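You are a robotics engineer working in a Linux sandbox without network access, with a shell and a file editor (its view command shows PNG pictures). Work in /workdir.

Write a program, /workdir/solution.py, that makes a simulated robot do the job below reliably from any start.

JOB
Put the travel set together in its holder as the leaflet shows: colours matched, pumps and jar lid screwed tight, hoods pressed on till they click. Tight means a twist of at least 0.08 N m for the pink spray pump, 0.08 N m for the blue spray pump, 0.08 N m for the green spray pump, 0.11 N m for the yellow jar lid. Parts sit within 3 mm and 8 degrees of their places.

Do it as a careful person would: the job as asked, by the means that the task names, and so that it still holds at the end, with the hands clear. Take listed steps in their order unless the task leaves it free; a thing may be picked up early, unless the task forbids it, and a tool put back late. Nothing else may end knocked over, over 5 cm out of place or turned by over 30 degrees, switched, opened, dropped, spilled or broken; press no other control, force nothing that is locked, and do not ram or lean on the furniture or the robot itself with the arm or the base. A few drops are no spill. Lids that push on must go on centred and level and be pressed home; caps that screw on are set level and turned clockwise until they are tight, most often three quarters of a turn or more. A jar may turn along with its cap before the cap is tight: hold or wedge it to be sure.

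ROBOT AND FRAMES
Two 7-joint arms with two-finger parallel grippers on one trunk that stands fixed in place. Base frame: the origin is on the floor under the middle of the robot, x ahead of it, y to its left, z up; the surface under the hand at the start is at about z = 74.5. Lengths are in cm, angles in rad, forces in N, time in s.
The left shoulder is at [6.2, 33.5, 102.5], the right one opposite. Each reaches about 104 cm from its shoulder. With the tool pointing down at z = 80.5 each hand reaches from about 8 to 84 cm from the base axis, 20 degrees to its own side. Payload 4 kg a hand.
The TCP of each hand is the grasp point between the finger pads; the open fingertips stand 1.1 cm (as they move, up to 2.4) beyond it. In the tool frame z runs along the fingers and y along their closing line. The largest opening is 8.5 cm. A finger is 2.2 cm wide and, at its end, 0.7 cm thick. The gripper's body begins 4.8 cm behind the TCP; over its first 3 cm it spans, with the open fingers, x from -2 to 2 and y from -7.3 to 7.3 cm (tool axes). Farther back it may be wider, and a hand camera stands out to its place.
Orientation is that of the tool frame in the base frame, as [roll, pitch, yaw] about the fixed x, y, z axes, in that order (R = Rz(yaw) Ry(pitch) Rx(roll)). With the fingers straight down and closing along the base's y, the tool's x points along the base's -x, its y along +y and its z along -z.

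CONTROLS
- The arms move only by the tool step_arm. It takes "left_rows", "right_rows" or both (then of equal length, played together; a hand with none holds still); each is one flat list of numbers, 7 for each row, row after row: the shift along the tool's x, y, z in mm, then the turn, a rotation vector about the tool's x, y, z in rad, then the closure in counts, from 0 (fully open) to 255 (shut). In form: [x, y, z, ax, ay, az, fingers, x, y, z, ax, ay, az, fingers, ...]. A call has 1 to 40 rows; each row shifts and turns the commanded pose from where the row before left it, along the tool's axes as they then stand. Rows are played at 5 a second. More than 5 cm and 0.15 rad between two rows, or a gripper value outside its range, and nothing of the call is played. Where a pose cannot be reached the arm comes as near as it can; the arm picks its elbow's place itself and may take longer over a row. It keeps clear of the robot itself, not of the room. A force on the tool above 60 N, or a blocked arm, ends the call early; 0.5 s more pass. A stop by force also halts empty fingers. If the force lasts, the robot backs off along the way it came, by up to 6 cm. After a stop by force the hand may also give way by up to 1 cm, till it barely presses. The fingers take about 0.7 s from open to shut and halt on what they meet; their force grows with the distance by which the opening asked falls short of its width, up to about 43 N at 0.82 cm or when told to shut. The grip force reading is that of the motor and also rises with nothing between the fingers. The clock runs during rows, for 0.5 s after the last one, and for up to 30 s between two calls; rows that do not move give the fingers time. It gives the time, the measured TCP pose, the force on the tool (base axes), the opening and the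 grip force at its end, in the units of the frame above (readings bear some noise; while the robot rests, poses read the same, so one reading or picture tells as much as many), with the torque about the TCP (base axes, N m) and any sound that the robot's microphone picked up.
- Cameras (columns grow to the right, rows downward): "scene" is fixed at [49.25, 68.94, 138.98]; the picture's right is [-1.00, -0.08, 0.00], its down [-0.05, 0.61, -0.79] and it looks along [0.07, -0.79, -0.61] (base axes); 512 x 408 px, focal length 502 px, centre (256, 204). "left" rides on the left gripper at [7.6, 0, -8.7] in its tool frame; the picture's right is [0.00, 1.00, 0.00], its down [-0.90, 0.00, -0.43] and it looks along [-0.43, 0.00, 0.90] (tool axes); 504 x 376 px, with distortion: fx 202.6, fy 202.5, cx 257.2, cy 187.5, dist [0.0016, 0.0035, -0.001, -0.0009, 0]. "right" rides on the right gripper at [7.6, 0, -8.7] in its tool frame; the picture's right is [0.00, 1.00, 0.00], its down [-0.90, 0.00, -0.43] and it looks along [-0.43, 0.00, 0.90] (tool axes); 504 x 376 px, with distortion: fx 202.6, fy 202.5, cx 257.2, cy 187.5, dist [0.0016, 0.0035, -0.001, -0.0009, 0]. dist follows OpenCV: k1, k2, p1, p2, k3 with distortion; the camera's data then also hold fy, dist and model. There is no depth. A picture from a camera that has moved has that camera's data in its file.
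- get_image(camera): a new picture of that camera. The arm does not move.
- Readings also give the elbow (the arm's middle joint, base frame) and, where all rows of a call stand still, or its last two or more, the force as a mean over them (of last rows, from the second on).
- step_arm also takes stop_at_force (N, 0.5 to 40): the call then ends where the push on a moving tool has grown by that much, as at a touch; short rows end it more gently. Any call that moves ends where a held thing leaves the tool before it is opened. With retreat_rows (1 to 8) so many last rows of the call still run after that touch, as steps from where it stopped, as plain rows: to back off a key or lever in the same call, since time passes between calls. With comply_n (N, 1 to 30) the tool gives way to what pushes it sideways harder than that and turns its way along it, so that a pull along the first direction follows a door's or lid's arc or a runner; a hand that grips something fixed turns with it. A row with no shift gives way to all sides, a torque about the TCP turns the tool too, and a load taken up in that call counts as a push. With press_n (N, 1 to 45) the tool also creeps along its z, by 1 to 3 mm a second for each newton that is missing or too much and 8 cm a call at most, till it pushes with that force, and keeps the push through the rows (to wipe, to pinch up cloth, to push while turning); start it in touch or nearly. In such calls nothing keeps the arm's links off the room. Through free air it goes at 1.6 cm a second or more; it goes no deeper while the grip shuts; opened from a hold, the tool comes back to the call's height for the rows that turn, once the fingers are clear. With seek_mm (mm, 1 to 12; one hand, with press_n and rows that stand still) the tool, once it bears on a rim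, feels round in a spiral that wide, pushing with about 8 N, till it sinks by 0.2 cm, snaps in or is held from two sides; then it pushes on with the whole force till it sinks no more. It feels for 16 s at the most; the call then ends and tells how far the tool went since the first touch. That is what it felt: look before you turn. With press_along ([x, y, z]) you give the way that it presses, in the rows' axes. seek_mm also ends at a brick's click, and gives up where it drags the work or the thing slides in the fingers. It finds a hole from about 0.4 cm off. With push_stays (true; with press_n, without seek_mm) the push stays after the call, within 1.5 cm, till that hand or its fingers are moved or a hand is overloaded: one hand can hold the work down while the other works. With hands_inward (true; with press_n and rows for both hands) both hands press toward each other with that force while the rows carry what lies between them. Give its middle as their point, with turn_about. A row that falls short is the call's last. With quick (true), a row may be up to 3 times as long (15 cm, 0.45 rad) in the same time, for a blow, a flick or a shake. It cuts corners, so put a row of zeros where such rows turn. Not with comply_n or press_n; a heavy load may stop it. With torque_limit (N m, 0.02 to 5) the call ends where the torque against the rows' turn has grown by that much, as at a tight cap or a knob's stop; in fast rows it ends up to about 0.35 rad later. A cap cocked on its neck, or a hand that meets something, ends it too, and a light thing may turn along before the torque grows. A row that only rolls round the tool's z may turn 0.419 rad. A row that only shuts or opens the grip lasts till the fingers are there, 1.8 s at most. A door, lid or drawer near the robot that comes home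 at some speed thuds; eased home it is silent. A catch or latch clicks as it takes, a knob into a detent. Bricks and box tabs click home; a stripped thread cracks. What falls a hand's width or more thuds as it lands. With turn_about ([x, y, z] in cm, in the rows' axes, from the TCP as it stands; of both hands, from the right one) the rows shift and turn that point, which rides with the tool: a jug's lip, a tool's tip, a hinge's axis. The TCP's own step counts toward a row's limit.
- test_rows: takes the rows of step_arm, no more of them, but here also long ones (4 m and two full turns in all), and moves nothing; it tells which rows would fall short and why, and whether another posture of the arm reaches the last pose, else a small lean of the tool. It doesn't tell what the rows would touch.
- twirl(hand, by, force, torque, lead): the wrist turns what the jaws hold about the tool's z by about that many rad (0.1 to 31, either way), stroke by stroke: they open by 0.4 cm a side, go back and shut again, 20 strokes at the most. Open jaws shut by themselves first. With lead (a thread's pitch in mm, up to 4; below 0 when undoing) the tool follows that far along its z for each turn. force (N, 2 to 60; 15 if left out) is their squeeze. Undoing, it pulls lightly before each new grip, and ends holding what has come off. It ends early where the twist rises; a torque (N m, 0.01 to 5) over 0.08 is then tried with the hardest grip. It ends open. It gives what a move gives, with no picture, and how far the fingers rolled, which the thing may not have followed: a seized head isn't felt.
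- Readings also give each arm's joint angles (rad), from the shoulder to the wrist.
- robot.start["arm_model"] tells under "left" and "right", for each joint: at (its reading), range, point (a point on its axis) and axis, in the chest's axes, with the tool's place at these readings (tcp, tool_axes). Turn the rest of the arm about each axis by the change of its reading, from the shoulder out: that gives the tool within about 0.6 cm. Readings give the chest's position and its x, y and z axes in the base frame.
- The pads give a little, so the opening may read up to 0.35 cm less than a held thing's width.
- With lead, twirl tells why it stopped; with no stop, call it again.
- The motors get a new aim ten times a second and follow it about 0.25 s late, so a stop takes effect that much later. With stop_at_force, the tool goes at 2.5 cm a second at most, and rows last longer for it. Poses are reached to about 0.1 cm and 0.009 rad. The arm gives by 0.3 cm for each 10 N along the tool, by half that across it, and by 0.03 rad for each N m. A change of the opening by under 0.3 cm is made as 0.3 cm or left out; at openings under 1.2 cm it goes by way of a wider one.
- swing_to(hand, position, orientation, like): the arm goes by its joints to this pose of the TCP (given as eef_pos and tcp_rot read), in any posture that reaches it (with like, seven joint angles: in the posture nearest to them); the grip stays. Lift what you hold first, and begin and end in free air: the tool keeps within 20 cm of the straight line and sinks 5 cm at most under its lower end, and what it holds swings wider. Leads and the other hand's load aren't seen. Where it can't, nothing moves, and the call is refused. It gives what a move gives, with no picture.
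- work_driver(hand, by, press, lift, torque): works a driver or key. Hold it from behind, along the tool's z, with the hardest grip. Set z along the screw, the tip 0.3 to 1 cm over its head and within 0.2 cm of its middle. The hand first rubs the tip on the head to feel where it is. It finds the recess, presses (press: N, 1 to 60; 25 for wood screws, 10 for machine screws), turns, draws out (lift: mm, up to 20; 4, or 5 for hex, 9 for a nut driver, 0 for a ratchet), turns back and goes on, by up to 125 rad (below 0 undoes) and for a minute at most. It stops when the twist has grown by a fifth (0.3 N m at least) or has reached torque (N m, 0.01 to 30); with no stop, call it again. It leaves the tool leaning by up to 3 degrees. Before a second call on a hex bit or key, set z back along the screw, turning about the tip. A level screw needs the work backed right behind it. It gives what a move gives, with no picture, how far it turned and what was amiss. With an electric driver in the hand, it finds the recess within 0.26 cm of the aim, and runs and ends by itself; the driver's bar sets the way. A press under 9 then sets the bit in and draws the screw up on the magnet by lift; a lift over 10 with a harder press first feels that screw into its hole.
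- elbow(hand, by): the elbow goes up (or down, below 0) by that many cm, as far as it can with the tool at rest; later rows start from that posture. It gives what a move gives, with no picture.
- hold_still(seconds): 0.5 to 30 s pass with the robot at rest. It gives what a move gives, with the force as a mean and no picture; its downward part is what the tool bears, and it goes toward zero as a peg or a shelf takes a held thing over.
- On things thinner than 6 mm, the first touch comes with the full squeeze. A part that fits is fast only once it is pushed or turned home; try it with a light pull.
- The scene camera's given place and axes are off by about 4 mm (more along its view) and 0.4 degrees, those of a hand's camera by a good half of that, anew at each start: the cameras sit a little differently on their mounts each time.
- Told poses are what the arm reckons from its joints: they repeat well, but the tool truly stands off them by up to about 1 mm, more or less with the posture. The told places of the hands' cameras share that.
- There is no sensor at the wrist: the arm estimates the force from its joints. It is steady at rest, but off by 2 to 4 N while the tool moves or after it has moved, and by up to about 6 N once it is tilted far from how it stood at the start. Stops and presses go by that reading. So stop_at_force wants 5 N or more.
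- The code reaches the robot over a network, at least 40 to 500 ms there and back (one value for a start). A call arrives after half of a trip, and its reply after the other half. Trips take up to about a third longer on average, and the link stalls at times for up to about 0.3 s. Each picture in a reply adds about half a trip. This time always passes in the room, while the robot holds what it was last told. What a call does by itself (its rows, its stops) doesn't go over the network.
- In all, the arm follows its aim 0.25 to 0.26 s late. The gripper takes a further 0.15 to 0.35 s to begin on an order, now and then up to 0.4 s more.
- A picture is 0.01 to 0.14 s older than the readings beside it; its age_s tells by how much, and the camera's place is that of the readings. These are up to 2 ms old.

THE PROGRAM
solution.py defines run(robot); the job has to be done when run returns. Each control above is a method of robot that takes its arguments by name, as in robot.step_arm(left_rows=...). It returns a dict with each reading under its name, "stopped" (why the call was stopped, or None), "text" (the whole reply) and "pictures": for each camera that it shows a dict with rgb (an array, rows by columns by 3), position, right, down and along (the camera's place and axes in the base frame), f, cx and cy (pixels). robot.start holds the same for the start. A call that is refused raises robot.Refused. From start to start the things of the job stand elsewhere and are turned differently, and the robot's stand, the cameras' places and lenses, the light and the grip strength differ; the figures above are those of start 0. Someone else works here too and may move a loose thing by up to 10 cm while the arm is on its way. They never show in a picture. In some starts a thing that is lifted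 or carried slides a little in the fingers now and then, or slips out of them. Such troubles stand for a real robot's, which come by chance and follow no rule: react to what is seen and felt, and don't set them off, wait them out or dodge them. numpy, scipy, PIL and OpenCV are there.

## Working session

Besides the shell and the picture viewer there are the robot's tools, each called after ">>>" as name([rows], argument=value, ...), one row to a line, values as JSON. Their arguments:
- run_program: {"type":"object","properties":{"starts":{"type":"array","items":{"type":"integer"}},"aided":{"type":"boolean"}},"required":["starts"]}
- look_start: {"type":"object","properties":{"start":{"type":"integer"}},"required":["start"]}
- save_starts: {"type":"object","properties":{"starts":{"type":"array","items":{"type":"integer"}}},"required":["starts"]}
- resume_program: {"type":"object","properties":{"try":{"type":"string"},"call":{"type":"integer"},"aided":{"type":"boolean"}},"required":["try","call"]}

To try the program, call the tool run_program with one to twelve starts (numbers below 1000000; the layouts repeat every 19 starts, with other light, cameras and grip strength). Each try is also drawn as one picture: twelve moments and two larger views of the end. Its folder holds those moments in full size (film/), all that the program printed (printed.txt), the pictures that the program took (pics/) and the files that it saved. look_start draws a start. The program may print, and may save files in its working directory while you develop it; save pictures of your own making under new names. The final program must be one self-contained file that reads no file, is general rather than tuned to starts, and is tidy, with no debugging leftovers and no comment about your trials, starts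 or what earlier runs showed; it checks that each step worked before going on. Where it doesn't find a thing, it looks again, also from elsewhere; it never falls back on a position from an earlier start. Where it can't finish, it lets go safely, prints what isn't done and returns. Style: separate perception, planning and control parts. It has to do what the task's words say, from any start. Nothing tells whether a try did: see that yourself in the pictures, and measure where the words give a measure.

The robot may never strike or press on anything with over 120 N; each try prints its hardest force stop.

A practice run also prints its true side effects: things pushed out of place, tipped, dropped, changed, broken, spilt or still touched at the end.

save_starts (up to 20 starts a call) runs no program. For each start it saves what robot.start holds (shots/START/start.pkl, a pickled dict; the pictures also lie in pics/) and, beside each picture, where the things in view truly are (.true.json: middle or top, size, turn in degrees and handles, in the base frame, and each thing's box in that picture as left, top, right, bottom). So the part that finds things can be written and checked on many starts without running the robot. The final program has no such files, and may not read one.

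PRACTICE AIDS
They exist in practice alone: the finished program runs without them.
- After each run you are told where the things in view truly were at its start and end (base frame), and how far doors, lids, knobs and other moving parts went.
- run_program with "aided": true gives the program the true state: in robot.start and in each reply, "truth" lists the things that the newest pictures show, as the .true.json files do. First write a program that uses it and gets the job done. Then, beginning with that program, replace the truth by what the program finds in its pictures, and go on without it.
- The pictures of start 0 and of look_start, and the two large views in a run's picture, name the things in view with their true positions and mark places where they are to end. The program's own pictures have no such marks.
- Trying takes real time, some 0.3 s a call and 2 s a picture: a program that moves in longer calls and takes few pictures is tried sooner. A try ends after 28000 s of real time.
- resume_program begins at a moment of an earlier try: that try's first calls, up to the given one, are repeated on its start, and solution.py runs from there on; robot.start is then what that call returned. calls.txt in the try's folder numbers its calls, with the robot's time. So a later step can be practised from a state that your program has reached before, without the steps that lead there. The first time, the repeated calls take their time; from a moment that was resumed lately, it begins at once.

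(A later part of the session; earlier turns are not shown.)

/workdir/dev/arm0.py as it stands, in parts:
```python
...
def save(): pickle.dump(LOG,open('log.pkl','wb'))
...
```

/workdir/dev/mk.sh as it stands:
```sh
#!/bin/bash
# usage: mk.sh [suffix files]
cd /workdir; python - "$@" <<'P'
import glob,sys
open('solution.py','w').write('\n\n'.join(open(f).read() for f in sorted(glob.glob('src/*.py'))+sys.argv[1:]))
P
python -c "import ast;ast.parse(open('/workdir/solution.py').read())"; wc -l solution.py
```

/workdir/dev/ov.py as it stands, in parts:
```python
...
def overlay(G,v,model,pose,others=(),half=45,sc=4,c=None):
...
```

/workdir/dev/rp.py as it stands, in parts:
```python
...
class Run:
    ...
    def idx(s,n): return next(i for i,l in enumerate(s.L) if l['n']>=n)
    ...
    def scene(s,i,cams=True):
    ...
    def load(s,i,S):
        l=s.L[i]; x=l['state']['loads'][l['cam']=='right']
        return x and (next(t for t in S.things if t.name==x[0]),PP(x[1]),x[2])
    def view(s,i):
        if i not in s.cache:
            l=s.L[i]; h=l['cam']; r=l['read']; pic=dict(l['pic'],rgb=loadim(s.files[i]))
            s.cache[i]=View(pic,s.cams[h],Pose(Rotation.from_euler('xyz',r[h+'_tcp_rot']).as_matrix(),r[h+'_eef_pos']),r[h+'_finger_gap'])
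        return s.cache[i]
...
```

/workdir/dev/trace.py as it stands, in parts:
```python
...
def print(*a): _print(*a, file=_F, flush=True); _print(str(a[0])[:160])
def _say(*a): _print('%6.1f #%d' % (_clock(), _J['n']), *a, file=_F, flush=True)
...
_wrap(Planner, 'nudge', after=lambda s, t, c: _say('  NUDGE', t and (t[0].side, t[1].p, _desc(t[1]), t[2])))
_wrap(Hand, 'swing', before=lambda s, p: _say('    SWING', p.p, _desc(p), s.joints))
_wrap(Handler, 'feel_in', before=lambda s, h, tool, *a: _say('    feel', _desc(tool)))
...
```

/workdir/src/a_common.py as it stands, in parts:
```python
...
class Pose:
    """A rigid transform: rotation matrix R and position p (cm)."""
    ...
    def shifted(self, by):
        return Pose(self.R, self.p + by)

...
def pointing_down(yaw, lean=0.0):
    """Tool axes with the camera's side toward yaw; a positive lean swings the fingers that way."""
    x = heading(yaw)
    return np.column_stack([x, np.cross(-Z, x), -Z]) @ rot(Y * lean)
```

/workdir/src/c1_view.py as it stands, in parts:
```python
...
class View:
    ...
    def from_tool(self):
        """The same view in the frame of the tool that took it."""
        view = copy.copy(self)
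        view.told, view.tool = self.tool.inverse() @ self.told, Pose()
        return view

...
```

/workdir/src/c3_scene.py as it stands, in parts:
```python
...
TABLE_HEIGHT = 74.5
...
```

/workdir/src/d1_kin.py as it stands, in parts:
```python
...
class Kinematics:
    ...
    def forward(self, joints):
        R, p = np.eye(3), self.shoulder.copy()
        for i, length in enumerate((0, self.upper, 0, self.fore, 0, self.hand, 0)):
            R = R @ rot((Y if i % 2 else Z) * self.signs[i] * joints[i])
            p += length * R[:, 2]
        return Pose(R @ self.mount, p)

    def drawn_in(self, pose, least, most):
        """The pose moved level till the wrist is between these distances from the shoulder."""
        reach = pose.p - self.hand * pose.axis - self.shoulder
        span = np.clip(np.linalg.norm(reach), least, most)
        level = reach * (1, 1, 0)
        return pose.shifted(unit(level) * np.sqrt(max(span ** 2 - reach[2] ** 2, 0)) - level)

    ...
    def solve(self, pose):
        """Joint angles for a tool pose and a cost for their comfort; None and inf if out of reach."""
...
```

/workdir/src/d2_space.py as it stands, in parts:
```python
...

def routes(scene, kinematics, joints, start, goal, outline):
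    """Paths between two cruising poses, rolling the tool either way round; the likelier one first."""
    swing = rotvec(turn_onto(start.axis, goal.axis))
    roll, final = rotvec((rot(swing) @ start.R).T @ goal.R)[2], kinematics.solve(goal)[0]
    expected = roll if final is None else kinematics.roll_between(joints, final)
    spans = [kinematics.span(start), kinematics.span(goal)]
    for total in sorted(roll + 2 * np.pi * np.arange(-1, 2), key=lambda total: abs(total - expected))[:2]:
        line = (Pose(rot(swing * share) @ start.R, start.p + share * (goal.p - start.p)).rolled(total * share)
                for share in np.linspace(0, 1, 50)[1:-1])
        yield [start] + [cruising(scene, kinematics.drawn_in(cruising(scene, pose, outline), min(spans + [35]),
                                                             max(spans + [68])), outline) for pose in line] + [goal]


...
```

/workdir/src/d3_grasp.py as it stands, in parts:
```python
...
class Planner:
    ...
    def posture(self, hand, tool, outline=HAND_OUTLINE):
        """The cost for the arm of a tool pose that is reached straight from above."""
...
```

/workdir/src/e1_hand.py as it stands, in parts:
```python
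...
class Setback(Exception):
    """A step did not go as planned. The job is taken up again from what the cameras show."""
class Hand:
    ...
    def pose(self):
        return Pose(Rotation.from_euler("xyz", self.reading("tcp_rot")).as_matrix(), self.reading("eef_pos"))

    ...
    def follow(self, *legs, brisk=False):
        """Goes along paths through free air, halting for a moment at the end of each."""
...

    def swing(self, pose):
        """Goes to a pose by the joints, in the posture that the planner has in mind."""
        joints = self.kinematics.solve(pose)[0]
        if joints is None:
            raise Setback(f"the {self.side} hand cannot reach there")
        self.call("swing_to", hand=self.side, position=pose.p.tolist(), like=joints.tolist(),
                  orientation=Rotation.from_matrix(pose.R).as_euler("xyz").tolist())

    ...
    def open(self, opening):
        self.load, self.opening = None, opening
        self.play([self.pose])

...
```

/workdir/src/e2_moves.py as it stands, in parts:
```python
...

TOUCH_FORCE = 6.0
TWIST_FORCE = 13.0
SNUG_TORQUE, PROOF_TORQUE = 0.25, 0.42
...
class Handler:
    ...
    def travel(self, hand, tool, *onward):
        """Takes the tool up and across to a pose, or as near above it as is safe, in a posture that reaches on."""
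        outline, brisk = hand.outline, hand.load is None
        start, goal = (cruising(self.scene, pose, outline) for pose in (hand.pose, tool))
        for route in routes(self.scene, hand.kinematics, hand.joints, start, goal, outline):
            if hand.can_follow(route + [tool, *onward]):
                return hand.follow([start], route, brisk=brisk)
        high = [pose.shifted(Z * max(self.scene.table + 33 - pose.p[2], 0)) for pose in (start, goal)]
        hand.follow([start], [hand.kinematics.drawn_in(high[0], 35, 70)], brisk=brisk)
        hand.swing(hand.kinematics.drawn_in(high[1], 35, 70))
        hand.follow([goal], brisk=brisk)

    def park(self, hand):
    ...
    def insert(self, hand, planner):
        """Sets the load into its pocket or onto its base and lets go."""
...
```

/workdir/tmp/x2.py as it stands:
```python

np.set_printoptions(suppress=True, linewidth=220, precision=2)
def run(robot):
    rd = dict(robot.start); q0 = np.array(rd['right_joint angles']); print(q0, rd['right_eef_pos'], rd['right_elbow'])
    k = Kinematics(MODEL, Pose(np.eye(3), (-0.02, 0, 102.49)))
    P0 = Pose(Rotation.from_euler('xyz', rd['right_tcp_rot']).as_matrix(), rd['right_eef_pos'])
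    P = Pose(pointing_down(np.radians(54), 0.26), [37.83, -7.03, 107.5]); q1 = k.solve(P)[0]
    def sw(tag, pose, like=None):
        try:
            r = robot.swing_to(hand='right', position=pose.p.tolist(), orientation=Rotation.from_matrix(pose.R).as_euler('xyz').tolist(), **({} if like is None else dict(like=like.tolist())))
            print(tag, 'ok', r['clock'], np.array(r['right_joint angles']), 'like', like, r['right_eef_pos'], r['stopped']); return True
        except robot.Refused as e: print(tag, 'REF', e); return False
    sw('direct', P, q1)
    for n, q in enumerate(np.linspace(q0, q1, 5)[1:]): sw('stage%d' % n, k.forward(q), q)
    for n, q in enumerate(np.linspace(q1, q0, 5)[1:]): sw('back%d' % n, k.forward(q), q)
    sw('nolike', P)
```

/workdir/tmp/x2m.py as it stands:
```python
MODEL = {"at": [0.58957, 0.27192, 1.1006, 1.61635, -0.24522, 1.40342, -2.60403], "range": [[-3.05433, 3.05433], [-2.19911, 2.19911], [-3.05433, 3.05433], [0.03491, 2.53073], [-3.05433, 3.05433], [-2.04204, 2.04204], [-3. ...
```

>>> resume_program(try="023_start13", call=710, aided=true)

```text
start 13: the program ran to its end; ended at 1162 s after 10 calls; force stops 0; side effects: tv pink hood is still touched; picture: runs/025_start13/film.png
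truly, at the start (base frame, cm): travel set holder middle [44.3, -2.7, 75.8], turned 36.0 degrees; pink travel bottle middle [36.7, 33.4, 79.5], turned -28.0 degrees; blue travel bottle middle [28.2, 13.2, 78.7], turned -174.0 degrees; green travel bottle middle [39.2, 21.4, 79.5], turned 79.0 degrees; yellow travel jar middle [39.4, 11.0, 77.2], turned -52.0 degrees; pink spray pump middle [45.9, -21.1, 75.8], turned -96.0 degrees; pink pump hood middle [29.3, -29.9, 75.8], turned -127.0 degrees; blue spray pump middle [41.6, -37.2, 76.6], turned -107.0 degrees; blue pump hood middle [53.1, -45.7, 75.8], turned -21.0 degrees; green spray pump middle [36.8, -47.2, 75.8], turned -35.0 degrees; green pump hood middle [32.4, -22.5, 75.8], turned 69.0 degrees; yellow jar lid middle [47.1, 14.7, 75.9], turned 147.0 degrees; pump rack middle [45.1, -32.7, 78.2], turned -83.0 degrees; teal face towel middle [61.6, -58.9, 76.5], its own corners [[67.7, -68.8, 75.9], [54.8, -59.0, 74.8], [54.3, -60.2, 78.6], [71.9, -49.8, 74.8]], 32% lying open; bottle board middle [42.0, 22.9, 74.9], turned -93.0 degrees; travel set leaflet middle [75.9, -11.3, 87.8], turned -77.0 degrees
truly, at the end (base frame, cm): travel set holder middle [44.5, -2.4, 75.8], turned 36.0 degrees; pink travel bottle middle [37.5, -7.5, 79.2], turned -56.0 degrees; blue travel bottle middle [41.9, -4.3, 79.2], turned -147.0 degrees; green travel bottle middle [46.2, -1.2, 79.2], turned 33.0 degrees; yellow travel jar middle [51.3, 2.4, 77.1], turned -144.0 degrees; pink spray pump middle [37.5, -7.5, 80.9], turned -49.0 degrees; pink pump hood middle [38.0, -6.7, 106.0], turned -74.0 degrees; blue spray pump middle [41.9, -4.3, 80.9], turned -56.0 degrees; blue pump hood middle [53.1, -45.7, 75.8], turned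 -21.0 degrees; green spray pump middle [46.2, -1.2, 80.9], turned -37.0 degrees; green pump hood middle [32.4, -22.5, 75.8], turned 69.0 degrees; yellow jar lid middle [47.1, 14.7, 75.9], turned 147.0 degrees; pump rack middle [45.1, -32.7, 78.2], turned -83.0 degrees; bottle board middle [42.0, 22.9, 74.9], turned -93.0 degrees
[ 2.06 -0.63  1.24  1.79  0.4   1.75 -0.81] [29.87, -29.76, 107.5] [18.29, -53.9, 136.89]
direct ok 1135.1 [-0.32  0.18 -1.1   1.7   0.12  1.1   0.15] like [-0.34  0.13 -1.11  1.73  0.08  1.1   0.16] [37.84, -7.06, 107.52] None
stage0 ok 1140.8 [ 1.37 -0.43  0.64  1.79  0.3   1.57 -0.5 ] like [ 1.46 -0.44  0.66  1.78  0.32  1.59 -0.57] [29.6, -26.84, 114.44] None
stage1 ok 1143.0 [ 0.89 -0.25  0.11  1.76  0.25  1.42 -0.32] like [ 0.86 -0.25  0.07  1.76  0.24  1.42 -0.32] [30.75, -19.12, 115.47] None
stage2 ok 1145.5 [ 0.32 -0.04 -0.45  1.74  0.16  1.26 -0.06] like [ 0.26 -0.06 -0.52  1.75  0.16  1.26 -0.08] [34.12, -12.04, 110.66] None
stage3 ok 1148.0 [-0.32  0.17 -1.1   1.71  0.12  1.1   0.15] like [-0.34  0.13 -1.11  1.73  0.08  1.1   0.16] [37.84, -7.08, 107.5] None
back0 ok 1150.5 [ 0.27 -0.04 -0.49  1.74  0.16  1.25 -0.07] like [ 0.26 -0.06 -0.52  1.75  0.16  1.26 -0.08] [34.19, -12.03, 110.65] None
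back1 ok 1152.9 [ 0.89 -0.25  0.1   1.76  0.25  1.43 -0.31] like [ 0.86 -0.25  0.07  1.76  0.24  1.42 -0.32] [30.73, -19.16, 115.56] None
back2 ok 1155.1 [ 1.37 -0.43  0.64  1.79  0.3   1.57 -0.5 ] like [ 1.46 -0.44  0.66  1.78  0.32  1.59 -0.57] [29.6, -26.87, 114.48] None
back3 ok 1157.5 [ 2.   -0.61  1.27  1.81  0.4   1.73 -0.73] like [ 2.06 -0.63  1.24  1.79  0.4   1.75 -0.81] [29.95, -31.41, 106.82] None
nolike ok 1162.0 [ 0.92  0.06  0.32  1.74 -0.12  1.1   0.38] like None [37.79, -7.0, 107.51] None
```

```bash
cd /workdir; python3 - <<'E'
s=open('tmp/x2.py').read()
s=s[:s.index("    sw('direct'")]+'''    def staged(tag, a, b, n):
        for i, q in enumerate(np.linspace(a, b, n + 1)[1:]):
            if not sw(tag + str(i), k.forward(q), q): break
    for yaw, lean, p in ((54, -0.26, [37.83, -7.03, 107.5]), (-89, -0.26, [40, 14.56, 107.5]), (-89, 0.26, [40, 14.56, 107.5])):
        P = Pose(pointing_down(np.radians(yaw), lean), p); q1 = k.solve(P)[0]; print(yaw, lean, q1)
        if not sw('direct', P, q1): staged('st', q0, q1, 3)
        sw('home', P0, q0) or staged('b', q1, q0, 3)
'''
open('tmp/x2.py','w').write(s)
E
dev/mk.sh tmp/x2m.py tmp/x2.py
```

```text
2263 solution.py
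```

>>> resume_program(try="023_start13", call=710, aided=true)

```text
start 13: the program crashed; ended at 1156 s after 17 calls; force stops 0; side effects: tv pink hood is still touched; picture: runs/026_start13/film.png
truly, at the start (base frame, cm): travel set holder middle [44.3, -2.7, 75.8], turned 36.0 degrees; pink travel bottle middle [36.7, 33.4, 79.5], turned -28.0 degrees; blue travel bottle middle [28.2, 13.2, 78.7], turned -174.0 degrees; green travel bottle middle [39.2, 21.4, 79.5], turned 79.0 degrees; yellow travel jar middle [39.4, 11.0, 77.2], turned -52.0 degrees; pink spray pump middle [45.9, -21.1, 75.8], turned -96.0 degrees; pink pump hood middle [29.3, -29.9, 75.8], turned -127.0 degrees; blue spray pump middle [41.6, -37.2, 76.6], turned -107.0 degrees; blue pump hood middle [53.1, -45.7, 75.8], turned -21.0 degrees; green spray pump middle [36.8, -47.2, 75.8], turned -35.0 degrees; green pump hood middle [32.4, -22.5, 75.8], turned 69.0 degrees; yellow jar lid middle [47.1, 14.7, 75.9], turned 147.0 degrees; pump rack middle [45.1, -32.7, 78.2], turned -83.0 degrees; teal face towel middle [61.6, -58.9, 76.5], its own corners [[67.7, -68.8, 75.9], [54.8, -59.0, 74.8], [54.3, -60.2, 78.6], [71.9, -49.8, 74.8]], 32% lying open; bottle board middle [42.0, 22.9, 74.9], turned -93.0 degrees; travel set leaflet middle [75.9, -11.3, 87.8], turned -77.0 degrees
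truly, at the end (base frame, cm): travel set holder middle [44.5, -2.4, 75.8], turned 36.0 degrees; pink travel bottle middle [37.5, -7.5, 79.2], turned -56.0 degrees; blue travel bottle middle [41.9, -4.3, 79.2], turned -147.0 degrees; green travel bottle middle [46.2, -1.2, 79.2], turned 33.0 degrees; yellow travel jar middle [51.3, 2.4, 77.1], turned -144.0 degrees; pink spray pump middle [37.5, -7.5, 80.9], turned -49.0 degrees; pink pump hood middle [29.5, -31.4, 105.3], turned -127.0 degrees; blue spray pump middle [41.9, -4.3, 80.9], turned -56.0 degrees; blue pump hood middle [53.1, -45.7, 75.8], turned -21.0 degrees; green spray pump middle [46.2, -1.2, 80.9], turned -37.0 degrees; green pump hood middle [32.4, -22.5, 75.8], turned 69.0 degrees; yellow jar lid middle [47.1, 14.7, 75.9], turned 147.0 degrees; pump rack middle [45.1, -32.7, 78.2], turned -83.0 degrees; bottle board middle [42.0, 22.9, 74.9], turned -93.0 degrees
.08  0.3   1.43  0.21  1.73 -0.17] [32.33, -14.65, 116.5] None
st2 ok 1133.8 [ 0.62  0.44 -0.18  1.24  0.12  1.72  0.15] like [ 0.63  0.44 -0.17  1.24  0.11  1.73  0.15] [37.83, -7.04, 107.47] None
home REF it found no way there; nothing moved
b0 ok 1136.1 [ 1.03  0.07  0.22  1.44  0.22  1.73 -0.17] like [ 1.11  0.08  0.3   1.43  0.21  1.73 -0.17] [32.32, -14.64, 116.53] None
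b1 ok 1138.2 [ 1.49 -0.28  0.73  1.63  0.29  1.73 -0.43] like [ 1.59 -0.27  0.77  1.61  0.3   1.74 -0.49] [30.12, -25.2, 117.13] None
b2 ok 1140.6 [ 2.   -0.61  1.26  1.81  0.4   1.73 -0.74] like [ 2.06 -0.63  1.24  1.79  0.4   1.75 -0.81] [29.98, -31.39, 106.84] None
-89 -0.26 [ 0.72  0.53 -0.29  1.1  -0.01  1.32 -2.5 ]
direct REF it found no way there; nothing moved
st0 ok 1143.4 [ 1.59 -0.27  0.72  1.58  0.28  1.61 -1.37] like [ 1.61 -0.24  0.73  1.56  0.26  1.61 -1.38] [32.12, -18.43, 118.87] None
st1 ok 1145.9 [ 1.19  0.13  0.27  1.34  0.12  1.46 -1.92] like [ 1.17  0.15  0.22  1.33  0.13  1.46 -1.94] [34.57, -0.04, 117.34] None
st2 ok 1148.4 [ 0.73  0.54 -0.25  1.09 -0.03  1.32 -2.48] like [ 0.72  0.53 -0.29  1.1  -0.01  1.32 -2.5 ] [40.03, 14.56, 107.46] None
home REF it found no way there; nothing moved
b0 ok 1151.0 [ 1.13  0.13  0.19  1.34  0.14  1.46 -1.93] like [ 1.17  0.15  0.22  1.33  0.13  1.46 -1.94] [34.56, -0.09, 117.35] None
b1 ok 1153.5 [ 1.6  -0.27  0.73  1.58  0.28  1.61 -1.37] like [ 1.61 -0.24  0.73  1.56  0.26  1.61 -1.38] [32.1, -18.47, 118.86] None
b2 ok 1156.2 [ 2.   -0.61  1.26  1.81  0.4   1.73 -0.74] like [ 2.06 -0.63  1.24  1.79  0.4   1.75 -0.81] [29.98, -31.39, 106.82] None
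-89 0.26 None
direct REF it found no way there; nothing moved
Traceback (most recent call last):
  File "solution.py", line 2262, in run
    if not sw('direct', P, q1): staged('st', q0, q1, 3)
                                ~~~~~~^^^^^^^^^^^^^^^^^
  File "solution.py", line 2258, in staged
    for i, q in enumerate(np.linspace(a, b, n + 1)[1:]):
                          ~~~~~~~~~~~^^^^^^^^^^^^^
TypeError: unsupported operand type(s) for -: 'NoneType' and 'float'
```

```bash
cd /workdir; python3 - <<'E'
def sub(f,a,b):
    s=open(f).read(); assert s.count(a)==1,(f,a,s.count(a)); open(f,'w').write(s.replace(a,b))
sub('src/e2_moves.py','''        high = [pose.shifted(Z * max(self.scene.table + 33 - pose.p[2], 0)) for pose in (start, goal)]
        hand.follow([start], [hand.kinematics.drawn_in(high[0], 35, 70)], brisk=brisk)
        hand.swing(hand.kinematics.drawn_in(high[1], 35, 70))
        hand.follow([goal], brisk=brisk)
''','''        final = hand.kinematics.solve(goal)[0]
        if final is None:
            raise Setback(f"the {hand.side} hand cannot reach there")
        hand.follow([start], [aloft(hand.kinematics, start)], brisk=brisk)
        for joints in np.linspace(hand.joints, final, int(np.abs(final - hand.joints).max() / SWING_STAGE) + 2)[1:]:
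            hand.swing(aloft(hand.kinematics, hand.kinematics.forward(joints)), joints)
        hand.follow([goal], brisk=brisk)
''')
sub('src/e2_moves.py','TOUCH_FORCE = 6.0\n','SWING_STAGE = 0.5\nTOUCH_FORCE = 6.0\n')
sub('src/e1_hand.py','''    def swing(self, pose):
        """Goes to a pose by the joints, in the posture that the planner has in mind."""
        joints = self.kinematics.solve(pose)[0]
        if joints is None:
            raise Setback(f"the {self.side} hand cannot reach there")
''','''    def swing(self, pose, joints):
        """Goes to a pose by the joints, in the posture nearest to these angles."""
''')
sub('src/d2_space.py','''def routes(''','''def aloft(kinematics, tool):
    """The pose raised and drawn in to where the arm is free to change its posture."""
    return kinematics.drawn_in(tool.shifted(Z * max(TABLE_HEIGHT + 33 - tool.p[2], 0)), 35, 70)


def routes(''')
sub('dev/trace.py',"before=lambda s, p: _say('    SWING'","before=lambda s, p, j: _say('    SWING'")
E
F='s/np.float64//g; s/array//g'; for s in 12 22 8; do echo "--- $s"; grep -v twist runs/023_start$s/trace.txt | sed "$F" | cut -c1-210 | grep -B11 -A3 "setback the .* \(did not\|met some\|cannot\)"; done
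```

```text
--- 12
 528.6 #351     touch True left [0.04 0.03 2.36] F [0.4, -0.2, 3.9]
 531.7 #353     touch True left [ 0.04 -0.06  2.45] F [3.7, -0.3, 5.5]
 536.3 #356     touch True left [-0.02  0.06  2.29] F [1.2, 1.9, 3.4]
 539.5 #358     touch True left [ 0.01 -0.04  2.39] F [1.0, 0.6, 3.9]
 544.2 #361     touch True left [-0.01  0.05  2.29] F [2.2, -0.4, 3.0]
 547.3 #363     touch True left [ 0.01 -0.06  2.37] F [0.8, 1.9, 4.5]
 551.9 #366     touch True left [0.02 0.02 2.31] F [1.2, 1.4, 3.2]
 555.0 #368     touch True left [ 0.08 -0.02  2.46] F [2.0, -0.1, 3.2]
 559.6 #371     touch True left [-0.04 -0.02  2.24] F [0.1, 1.0, 4.2]
 562.7 #373     touch True left [ 0.04 -0.03  2.48] F [2.1, -0.3, 3.8]
 567.5 #376     touch True left [-0.03  0.08  2.21] F [1.4, 2.0, 2.4]
 567.5 #376   !! setback the pink pump did not go in ['assemble', 'advance', 'bring', 'deliver', 'insert', 'feel_in']
pink pump: the pink pump did not go in
 572.7 #379     in hand None pred err [ 0 -1 -4] tilt 90/99 fit 
 583.5 #382     touch True left [0.02 0.04 1.18] F [-2.8, -1.8, 5.6]
--- 22
1421.7 #831     seated? blue hood px 1663 share 0.98 [ 0.7  -0.29 -2.1 ] tilt 1.1
1421.7 #831   set err [0 0 0] tilt 0/0 blue hood seated fast err [0 0 0] tilt 0/0
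1421.7 #831 == green hood 0.0
1437.5 #842   located [ 57.24 -37.24  76.6 ] [ 0. -0.  1.] err [0 0 0] tilt 0/0
1437.5 #842   plan ('right', (4.1), 'w2.3+1.9', 'tilt 0 yaw 121', '')
1441.0 #845     drift green hood (([-0.43, -0.07, -0.04]), ([ 0., -0., -0.])) err [0 0 0] tilt 0/0
1445.8 #847     drift green hood (([-0.11, -0.12,  0.03]), ([ 0., -0., -0.])) err [0 0 0] tilt 0/0
1455.3 #854     in hand None pred err [0 0 1] tilt 0/1 fit 
1460.0 #857     in hand None pred err [ 6  2 19] tilt 0/3 fit 
1460.0 #857     drift holder (([ 1.13, -0.27, -0.08]), ([ 0. ,  0. , -0.1])) err [ 1 -1  0] tilt 0/0
1463.6 #859     touch True left [-0.05  0.05  1.21] F [-2.1, -0.7, 2.4]
1463.6 #859   !! setback the right hand met something on its way ['run', 'assemble', 'advance', 'bring', 'deliver', 'insert', 'approach']
green hood: the right hand met something on its way
1468.3 #862     in hand None pred err [ 1 -6 19] tilt 0/2 fit 
1477.7 #865     touch True left [0.04 0.07 3.16] F [-2.5, -0.9, 1.7]
--- 8
 348.4 #224     feel tilt 0 yaw 9
 357.6 #229     touch True left [ 0.01 -0.02  1.47] F [-0.7, -0.3, 0.0]
 368.5 #240     seated? green bottle px 597 share 0.97 [0.94 1.33 0.13] tilt 1.0
 368.5 #240   set err [0 1 0] tilt 0/0 green bottle seated fast err [0 0 0] tilt 0/0
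 368.5 #240 == yellow jar 0.0
 378.0 #249   located [57.41 14.46 77.78] [-0.  0.  1.] err [-1  1  1] tilt 0/0
 378.0 #249   plan ('left', (4.2), 'w4.0+1.9', 'tilt 0 yaw -29', '')
 382.7 #252     drift yellow jar (([0., 0., 0.]), ([0., 0., 0.])) err [-1  1  1] tilt 0/0
 386.8 #254     drift yellow jar (([-0.32,  0.78,  0.51]), ([ 0. ,  0. , -0.4])) err [-1  1  1] tilt 0/0
 396.4 #261     in hand None pred err [-1  1  1] tilt 0/0 fit 
 396.4 #263     step_arm {'heard': 'thud', 'stopped in row 5 (left hand)': 'the held thing left the tool; the commanded pose is now the measured one'}
 398.6 #263   !! setback the left hand did not get where it was sent ['advance', 'bring', 'deliver', 'insert', 'bring_over', 'go', 'travel', 'follow']
yellow jar: the left hand did not get where it was sent
 404.4 #265   !! setback the yellow jar slipped out of the fingers ['set_down', 'bring_over', 'go', 'travel', 'follow', 'play', 'call', 'lose_load']
yellow jar: the yellow jar slipped out of the fingers
--
1396.7 #855     press 25.0 z 88.82
1396.7 #856     step_arm {'heard': 'snap'}
1398.6 #856     press 35.0 z 88.73
1409.4 #867     seated? green hood px 1710 share 0.97 [-0.17 -0.16 -0.67] tilt 1.3
1409.4 #867   set err [ 2 -1  0] tilt 0/0 green hood seated fast err [ 0 -1  0] tilt 0/0
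1409.4 #867 == blue hood 0.6
1421.0 #876   located [ 65.31 -16.36  75.8 ] [ 0.  0. -1.] err [ 0 -1  0] tilt 180/180
1421.0 #876   plan ('right', (12.2), 'w2.3+1.9', 'tilt 60 yaw -9', 'RELAY')
1437.5 #879     drift blue hood (([-0.42,  0.93, -0.08]), ([-0., -0.,  0.])) err [0 0 0] tilt 180/180
1442.6 #881     drift blue hood (([-1.  ,  1.19, -0.22]), ([-0., -0.,  0.])) err [-1  1  0] tilt 180/180
1451.5 #888     in hand None pred err [-1  1  0] tilt 180/180 fit 
1451.5 #888   !! setback the blue hood cannot be put there as it is held ['run', 'run', 'assemble', 'advance', 'bring', 'set_down', 'bring_over']
blue hood: the blue hood cannot be put there as it is held
1455.6 #891     in hand None pred err [-1 -1  1] tilt 90/90 fit 
1466.1 #894     touch True left [0.02 0.01 1.44] F [0.5, 1.1, 1.1]
```

```bash
cd /workdir; F='s/np.float64//g; s/array//g'; grep -v twist runs/023_start12/trace.txt | sed "$F" | cut -c1-210 | awk '/== pink pump/{f=1} f' | head -24; echo; grep -v twist runs/023_start22/trace.txt | sed "$F" | cut -c1-210 | grep -A14 "1463.6 #859   !!"; cat > tmp/a.py <<'E'
import sys; sys.path.insert(0,'/workdir/dev')
from rp import *
from PIL import Image
ims=[]
for run,ns in (('023_start22',(854,857,862)),('023_start12',(379,))):
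    R=Run(run)
    for n in ns:
        i=R.idx(n); S=R.scene(i); v=R.view(i); t,held,w=R.load(i,S)
        ims.append(overlay(G,v.from_tool(),t.model,held,[],80,2))
Image.fromarray(np.hstack(ims)).save('tmp/a.png')
E
python3 tmp/a.py
```

```text
 351.3 #243 == pink pump 0.0
 360.5 #252   located [ 48.51 -19.77  75.76] [ 1.   -0.02 -0.  ] err [ 0 -1  0] tilt 90/90
 360.5 #252   plan ('right', (7.9), 'w2.5+1.9', 'tilt 30 yaw 179', '')
 369.9 #255     drift pink pump (([ 0.2 , -0.11, -0.02]), ([-0., -0.,  1.])) err [ 1 -2  0] tilt 90/90
 375.0 #257     drift pink pump (([ 0.09, -0.16, -0.02]), ([ 0. , -0. ,  1.2])) err [ 0 -2  0] tilt 90/90
 384.8 #264     in hand None pred err [ 0 -1  0] tilt 90/90 fit 
 391.8 #267     in hand None pred err [0 0 0] tilt 0/0 fit 
 391.8 #267     drift holder None 
 391.8 #267   !! setback the holder is no longer where it was ['run', 'assemble', 'advance', 'bring', 'deliver', 'insert', 'sight']
 467.8 #316   set err [ 1 -1  0] tilt 0/0 pink pump LOOSE UNFAST 
 475.6 #319     in hand None pred err [-4  4 -4] tilt 0/9 fit 
 475.6 #319     drift holder None 
 478.5 #321     in hand ('SLID', ([-4.76,  1.13, -3.43]), (0.0)) pred err [-4  2 -5] tilt 0/9 fit err [-4  1  1] tilt 0/9
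 478.5 #321     drift holder (([ 1.46, -0.64,  0.02]), ([ 0. , -0. , -0.3])) err [ 2 -2  0] tilt 0/0
 478.5 #321     feel tilt 60 yaw -30
 486.8 #326     touch True left [0.07 0.03 6.97] F [0.7, 0.3, 5.9]
 489.9 #328     touch True left [-0.05 -0.05  6.96] F [0.8, 0.9, 4.0]
 492.9 #330     touch True left [-0.01  0.    6.95] F [0.7, 3.1, 4.6]
 496.0 #332     touch True left [-0.04  0.06  6.96] F [1.9, 1.7, 4.5]
 499.1 #334     touch True left [ 0.06 -0.04  6.94] F [1.1, 1.3, 4.3]
 502.1 #336     touch True left [0.03 0.01 6.98] F [-0.2, 1.0, 4.2]
 512.2 #340     touch True left [ 0.   -0.08  2.44] F [3.9, 0.6, 2.3]
 515.2 #342     touch True left [0.02 0.   2.47] F [4.4, -0.3, 2.0]
 519.7 #345     touch True left [-0.09 -0.    2.35] F [2.0, -0.3, 4.0]

1463.6 #859   !! setback the right hand met something on its way ['run', 'assemble', 'advance', 'bring', 'deliver', 'insert', 'approach']
green hood: the right hand met something on its way
1468.3 #862     in hand None pred err [ 1 -6 19] tilt 0/2 fit 
1477.7 #865     touch True left [0.04 0.07 3.16] F [-2.5, -0.9, 1.7]
1492.5 #876   set err [ 1 -1  0] tilt 0/0 green hood LOOSE UNFAST err [ 1 -6 19] tilt 0/0
1492.5 #876 == green hood 0.6
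1510.4 #887   located [53.96 15.58 75.8 ] [0. 0. 1.] err [1 0 0] tilt 0/0
1510.4 #887   plan ('left', (3.1), 'w2.3+1.9', 'tilt 0 yaw -88', '')
1515.0 #890     drift green hood (([-0.02,  0.04, -0.08]), ([ 0., -0., -0.])) err [1 0 0] tilt 0/0
1520.1 #892     drift green hood (([ 0.18, -0.06, -0.32]), ([ 0.,  0., -0.])) err [1 0 0] tilt 0/0
1530.5 #899     in hand None pred err [0 0 0] tilt 0/0 fit 
1534.0 #902     in hand None pred err [-1  0  0] tilt 0/0 fit 
1534.0 #902     drift holder (([-1.45, -0.03, -0.34]), ([-0.1, -0.1, -0. ])) err [-1 -1  0] tilt 0/0
1536.1 #904     in hand None pred err [-1  0  0] tilt 0/1 fit 
1536.1 #904     drift holder (([-1.46, -0.01, -0.53]), ([-0.1, -0.2,  0. ])) err [-1 -1 -1] tilt 0/0
```

View /workdir/tmp/a.png

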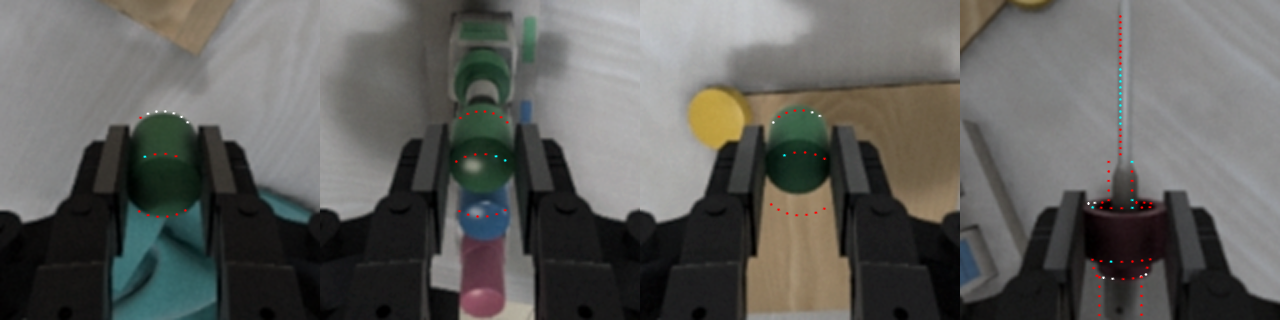

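```bash
cd /workdir && ls && wc -l src/*.py && cat dev/mk.sh && cat dev/trace.py
```

```text
dev
pics
runs
shots
solution.py
src
start0
tmp
    89 src/a_common.py
   228 src/b_shapes.py
   133 src/c1_view.py
   269 src/c2_fit.py
   465 src/c3_scene.py
    86 src/d1_kin.py
   137 src/d2_space.py
   246 src/d3_grasp.py
   147 src/e1_hand.py
   238 src/e2_moves.py
   187 src/f_job.py
  2225 total
#!/bin/bash
# usage: mk.sh [suffix files]
cd /workdir; python - "$@" <<'P'
import glob,sys
open('solution.py','w').write('\n\n'.join(open(f).read() for f in sorted(glob.glob('src/*.py'))+sys.argv[1:]))
P
python -c "import ast;ast.parse(open('/workdir/solution.py').read())"; wc -l solution.py

# ---- dev-only tracing
import pickle as _pk, time as _tm, traceback as _tb, os as _os
np.set_printoptions(suppress=True, linewidth=220, precision=2)
_J = {}; _LOG = []; _TR = {}
def _clock(): return _J['job'].hands[0].readings.get('clock', 0)
_F = open('trace.txt', 'w')
_print = print
def print(*a): _print(*a, file=_F, flush=True); _print(str(a[0])[:160])
def _say(*a): _print('%6.1f #%d' % (_clock(), _J['n']), *a, file=_F, flush=True)
def _true(t):
    for n, v in _TR.items():
        if n.split()[-1] == t.name.split()[-1] and (not t.is_part or n.split()[0] == t.name.split()[0]): return v
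def _err(t, pose):
    v = _true(t)
    if v is None or pose is None: return ''
    return 'err %s tilt %.0f/%s' % (np.round((pose.apply(t.model.shape.middle) - v['centre']) * 10).astype(int), np.degrees(angle_between(pose.axis, Z)), v.get('tilt'))
def _wrap(cls, name, before=None, after=None):
    f = getattr(cls, name)
    def g(self, *a, **k):
        c = before(self, *a, **k) if before else None
        r = f(self, *a, **k)
        if after: after(self, r, c, *a, **k)
        return r
    setattr(cls, name, g)
_call = Hand.call
class _Spy:
    def __init__(s, robot): s.r = robot; s.start = robot.start; s.Refused = robot.Refused
    def __getattr__(s, name):
        def f(**k):
            _J['n'] += 1
            if 'job' in _J and _clock() > 3200: raise TimeoutError('dev cutoff')
            r = getattr(s.r, name)(**k)
            for t in r.get('truth') or (): _TR[t['name']] = t
            odd = {a[:46]: str(v)[:110] for a, v in r.items() if not a.startswith(('left_', 'right_', 'chest')) and a not in ('text', 'truth', 'pictures', 'clock', 'stopped') and 'joints allow' not in a and v is not None and not (name == 'test_rows' and 'fall short' not in a) and 'as was asked' not in str(v) and 'amount asked' not in str(v)}
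            if odd and name != 'get_image': _say('   ', name, odd)
            if name == 'get_image':
                h = k['camera']; rd = _J['job'].hands[0].readings
                _LOG.append(dict(n=_J['n'], cam=h, truth=r.get('truth'), read={a: v for a, v in rd.items() if a.startswith(h)}, stack=[f.name for f in _tb.extract_stack()[-12:]], state=_state(),
                                 pic={a: v for a, v in r['pictures'][h].items() if a != 'rgb'}))
            return r
        return f
def _pp(P): return None if P is None else (P.R, P.p)
def _state():
    j = _J['job']; S = j.scene
    return dict(things=[(_pp(t.pose), t.last_seen, t.seat is not None, _pp(t.in_seat), t.fastened) for t in S.things], cams=[_pp(h.camera.correction) for h in j.hands],
                fix=[x and (x[0].solids, _pp(x[1])) for x in (S.leaflet, S.towel)], parked=[h.parked for h in j.hands], opening=[h.opening for h in j.hands],
                loads=[h.load and (h.load.name, _pp(h.grip.held), h.grip.width) for h in j.hands])
def _desc(t): return 'tilt %.0f yaw %.0f' % (np.degrees(angle_between(t.axis, -Z)), np.degrees(t.yaw))
_wrap(Job, '__init__', after=lambda s, *a: _J.update(job=s))
_wrap(Job, 'take_stock', after=lambda s, *a: _say('stock', 'leaflet' if s.scene.leaflet[0].width < 100 else 'NO LEAFLET', [t.name for t in s.scene.things if t.pose is None], [(np.degrees(rotvec(h.camera.correction.R)), h.camera.correction.p) for h in s.hands], 'cpu %.0f' % _tm.process_time()))
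_wrap(Job, 'advance', before=lambda s, p, sp: (_say('==', p.name, sp), _J.setdefault('states', {}).update({_J['n']: _state()})))
_wrap(Job, 'locate', after=lambda s, r, c, p: _say('  located', p.centre, p.pose.axis, _err(p, p.pose)))
_wrap(Job, 'inspect_set', after=lambda s, r, c, p: _say('  set', _err(s.scene.holder, s.scene.holder.pose), p.name, 'seated' if p.seat else 'LOOSE', 'fast' if p.fastened else 'UNFAST', _err(p, p.pose)))
_wrap(Planner, 'plan', after=lambda s, t, c: _say('  plan', t and (t.hand.side, round(t.cost, 1), 'w%.1f+%.1f' % (t.grip.width, t.opening - t.grip.width), _desc(t.tool), 'RELAY' if t.rest else '')))
_wrap(Scene, 'drift', after=lambda s, d, c, t, v: _say('    drift', t.name, d and ((d.apply(t.centre) - t.centre) * 10, np.degrees(rotvec(d.R)).round(1)), _err(t, d and d @ t.pose)))
def _inhand(s, r, c, part, held, view, *a):
    m = part.model.shape.middle
    _say('    in hand', r and ('SLID', (r.apply(m) - held.apply(m)) * 10, round(np.degrees(rotvec(r.R @ held.R.T))[1], 1)), 'pred', _err(part, view.tool @ held), 'fit', _err(part, r and view.tool @ r))
_wrap(Scene, 'slid_pose', after=_inhand)
_wrap(Hand, 'touch', after=lambda s, r, c, goal, force, *a, **k: (r or force < 7) and _say('    touch', r, 'left', s.pose.p - goal.p, 'F', s.reading('force')))
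_wrap(Hand, 'twist', after=lambda s, r, c, *a: _say('    twist %.0f' % np.degrees(r[0]), r[1], 'z %.2f' % s.pose.p[2], 'gap', s.gap, 'T', s.reading('torque')[2], 'P' * (a[2] > 0.3)))
_wrap(Hand, 'press', after=lambda s, r, c, f, rows: rows > 3 and _say('    press', f, 'z %.2f' % s.pose.p[2]))
_wrap(Planner, 'nudge', after=lambda s, t, c: _say('  NUDGE', t and (t[0].side, t[1].p, _desc(t[1]), t[2])))
_wrap(Hand, 'swing', before=lambda s, p, j: _say('    SWING', p.p, _desc(p), s.joints))
_wrap(Handler, 'feel_in', before=lambda s, h, tool, *a: _say('    feel', _desc(tool)))
def _sb(self, *a):
    Exception.__init__(self, *a); _say('  !! setback', *a, [f.name for f in _tb.extract_stack()[-9:-1] if f.name != 'g'])
Setback.__init__ = _sb
_cs = Scene.check_seated
def _check(self, focus, views):
    for part in self.seated:
        o = self.bodies(part); pose = refine(part.model, part.pose, views, o, SEATED); e, sh = presence(part.model, pose, views, o)
        d = pose.p - self.goal(part).p; tl = np.degrees(angle_between(pose.axis, Z))
        if part is focus or sh < 0.55 and e > 100: _say('    seated?', part.name, 'px %.0f share %.2f' % (e, sh), d * 10, 'tilt %.1f' % tl)
    _cs(self, focus, views)
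Scene.check_seated = _check
_run = run
def run(robot):
    _J['n'] = 0
    try: _run(_Spy(robot))
    except TimeoutError: print('DEV CUTOFF')
    except Exception: print(_tb.format_exc()[-1500:])
    _say('cpu %.0f' % _tm.process_time())
    _pk.dump((_LOG, _J.get('states')), open('log.pkl', 'wb'))
```

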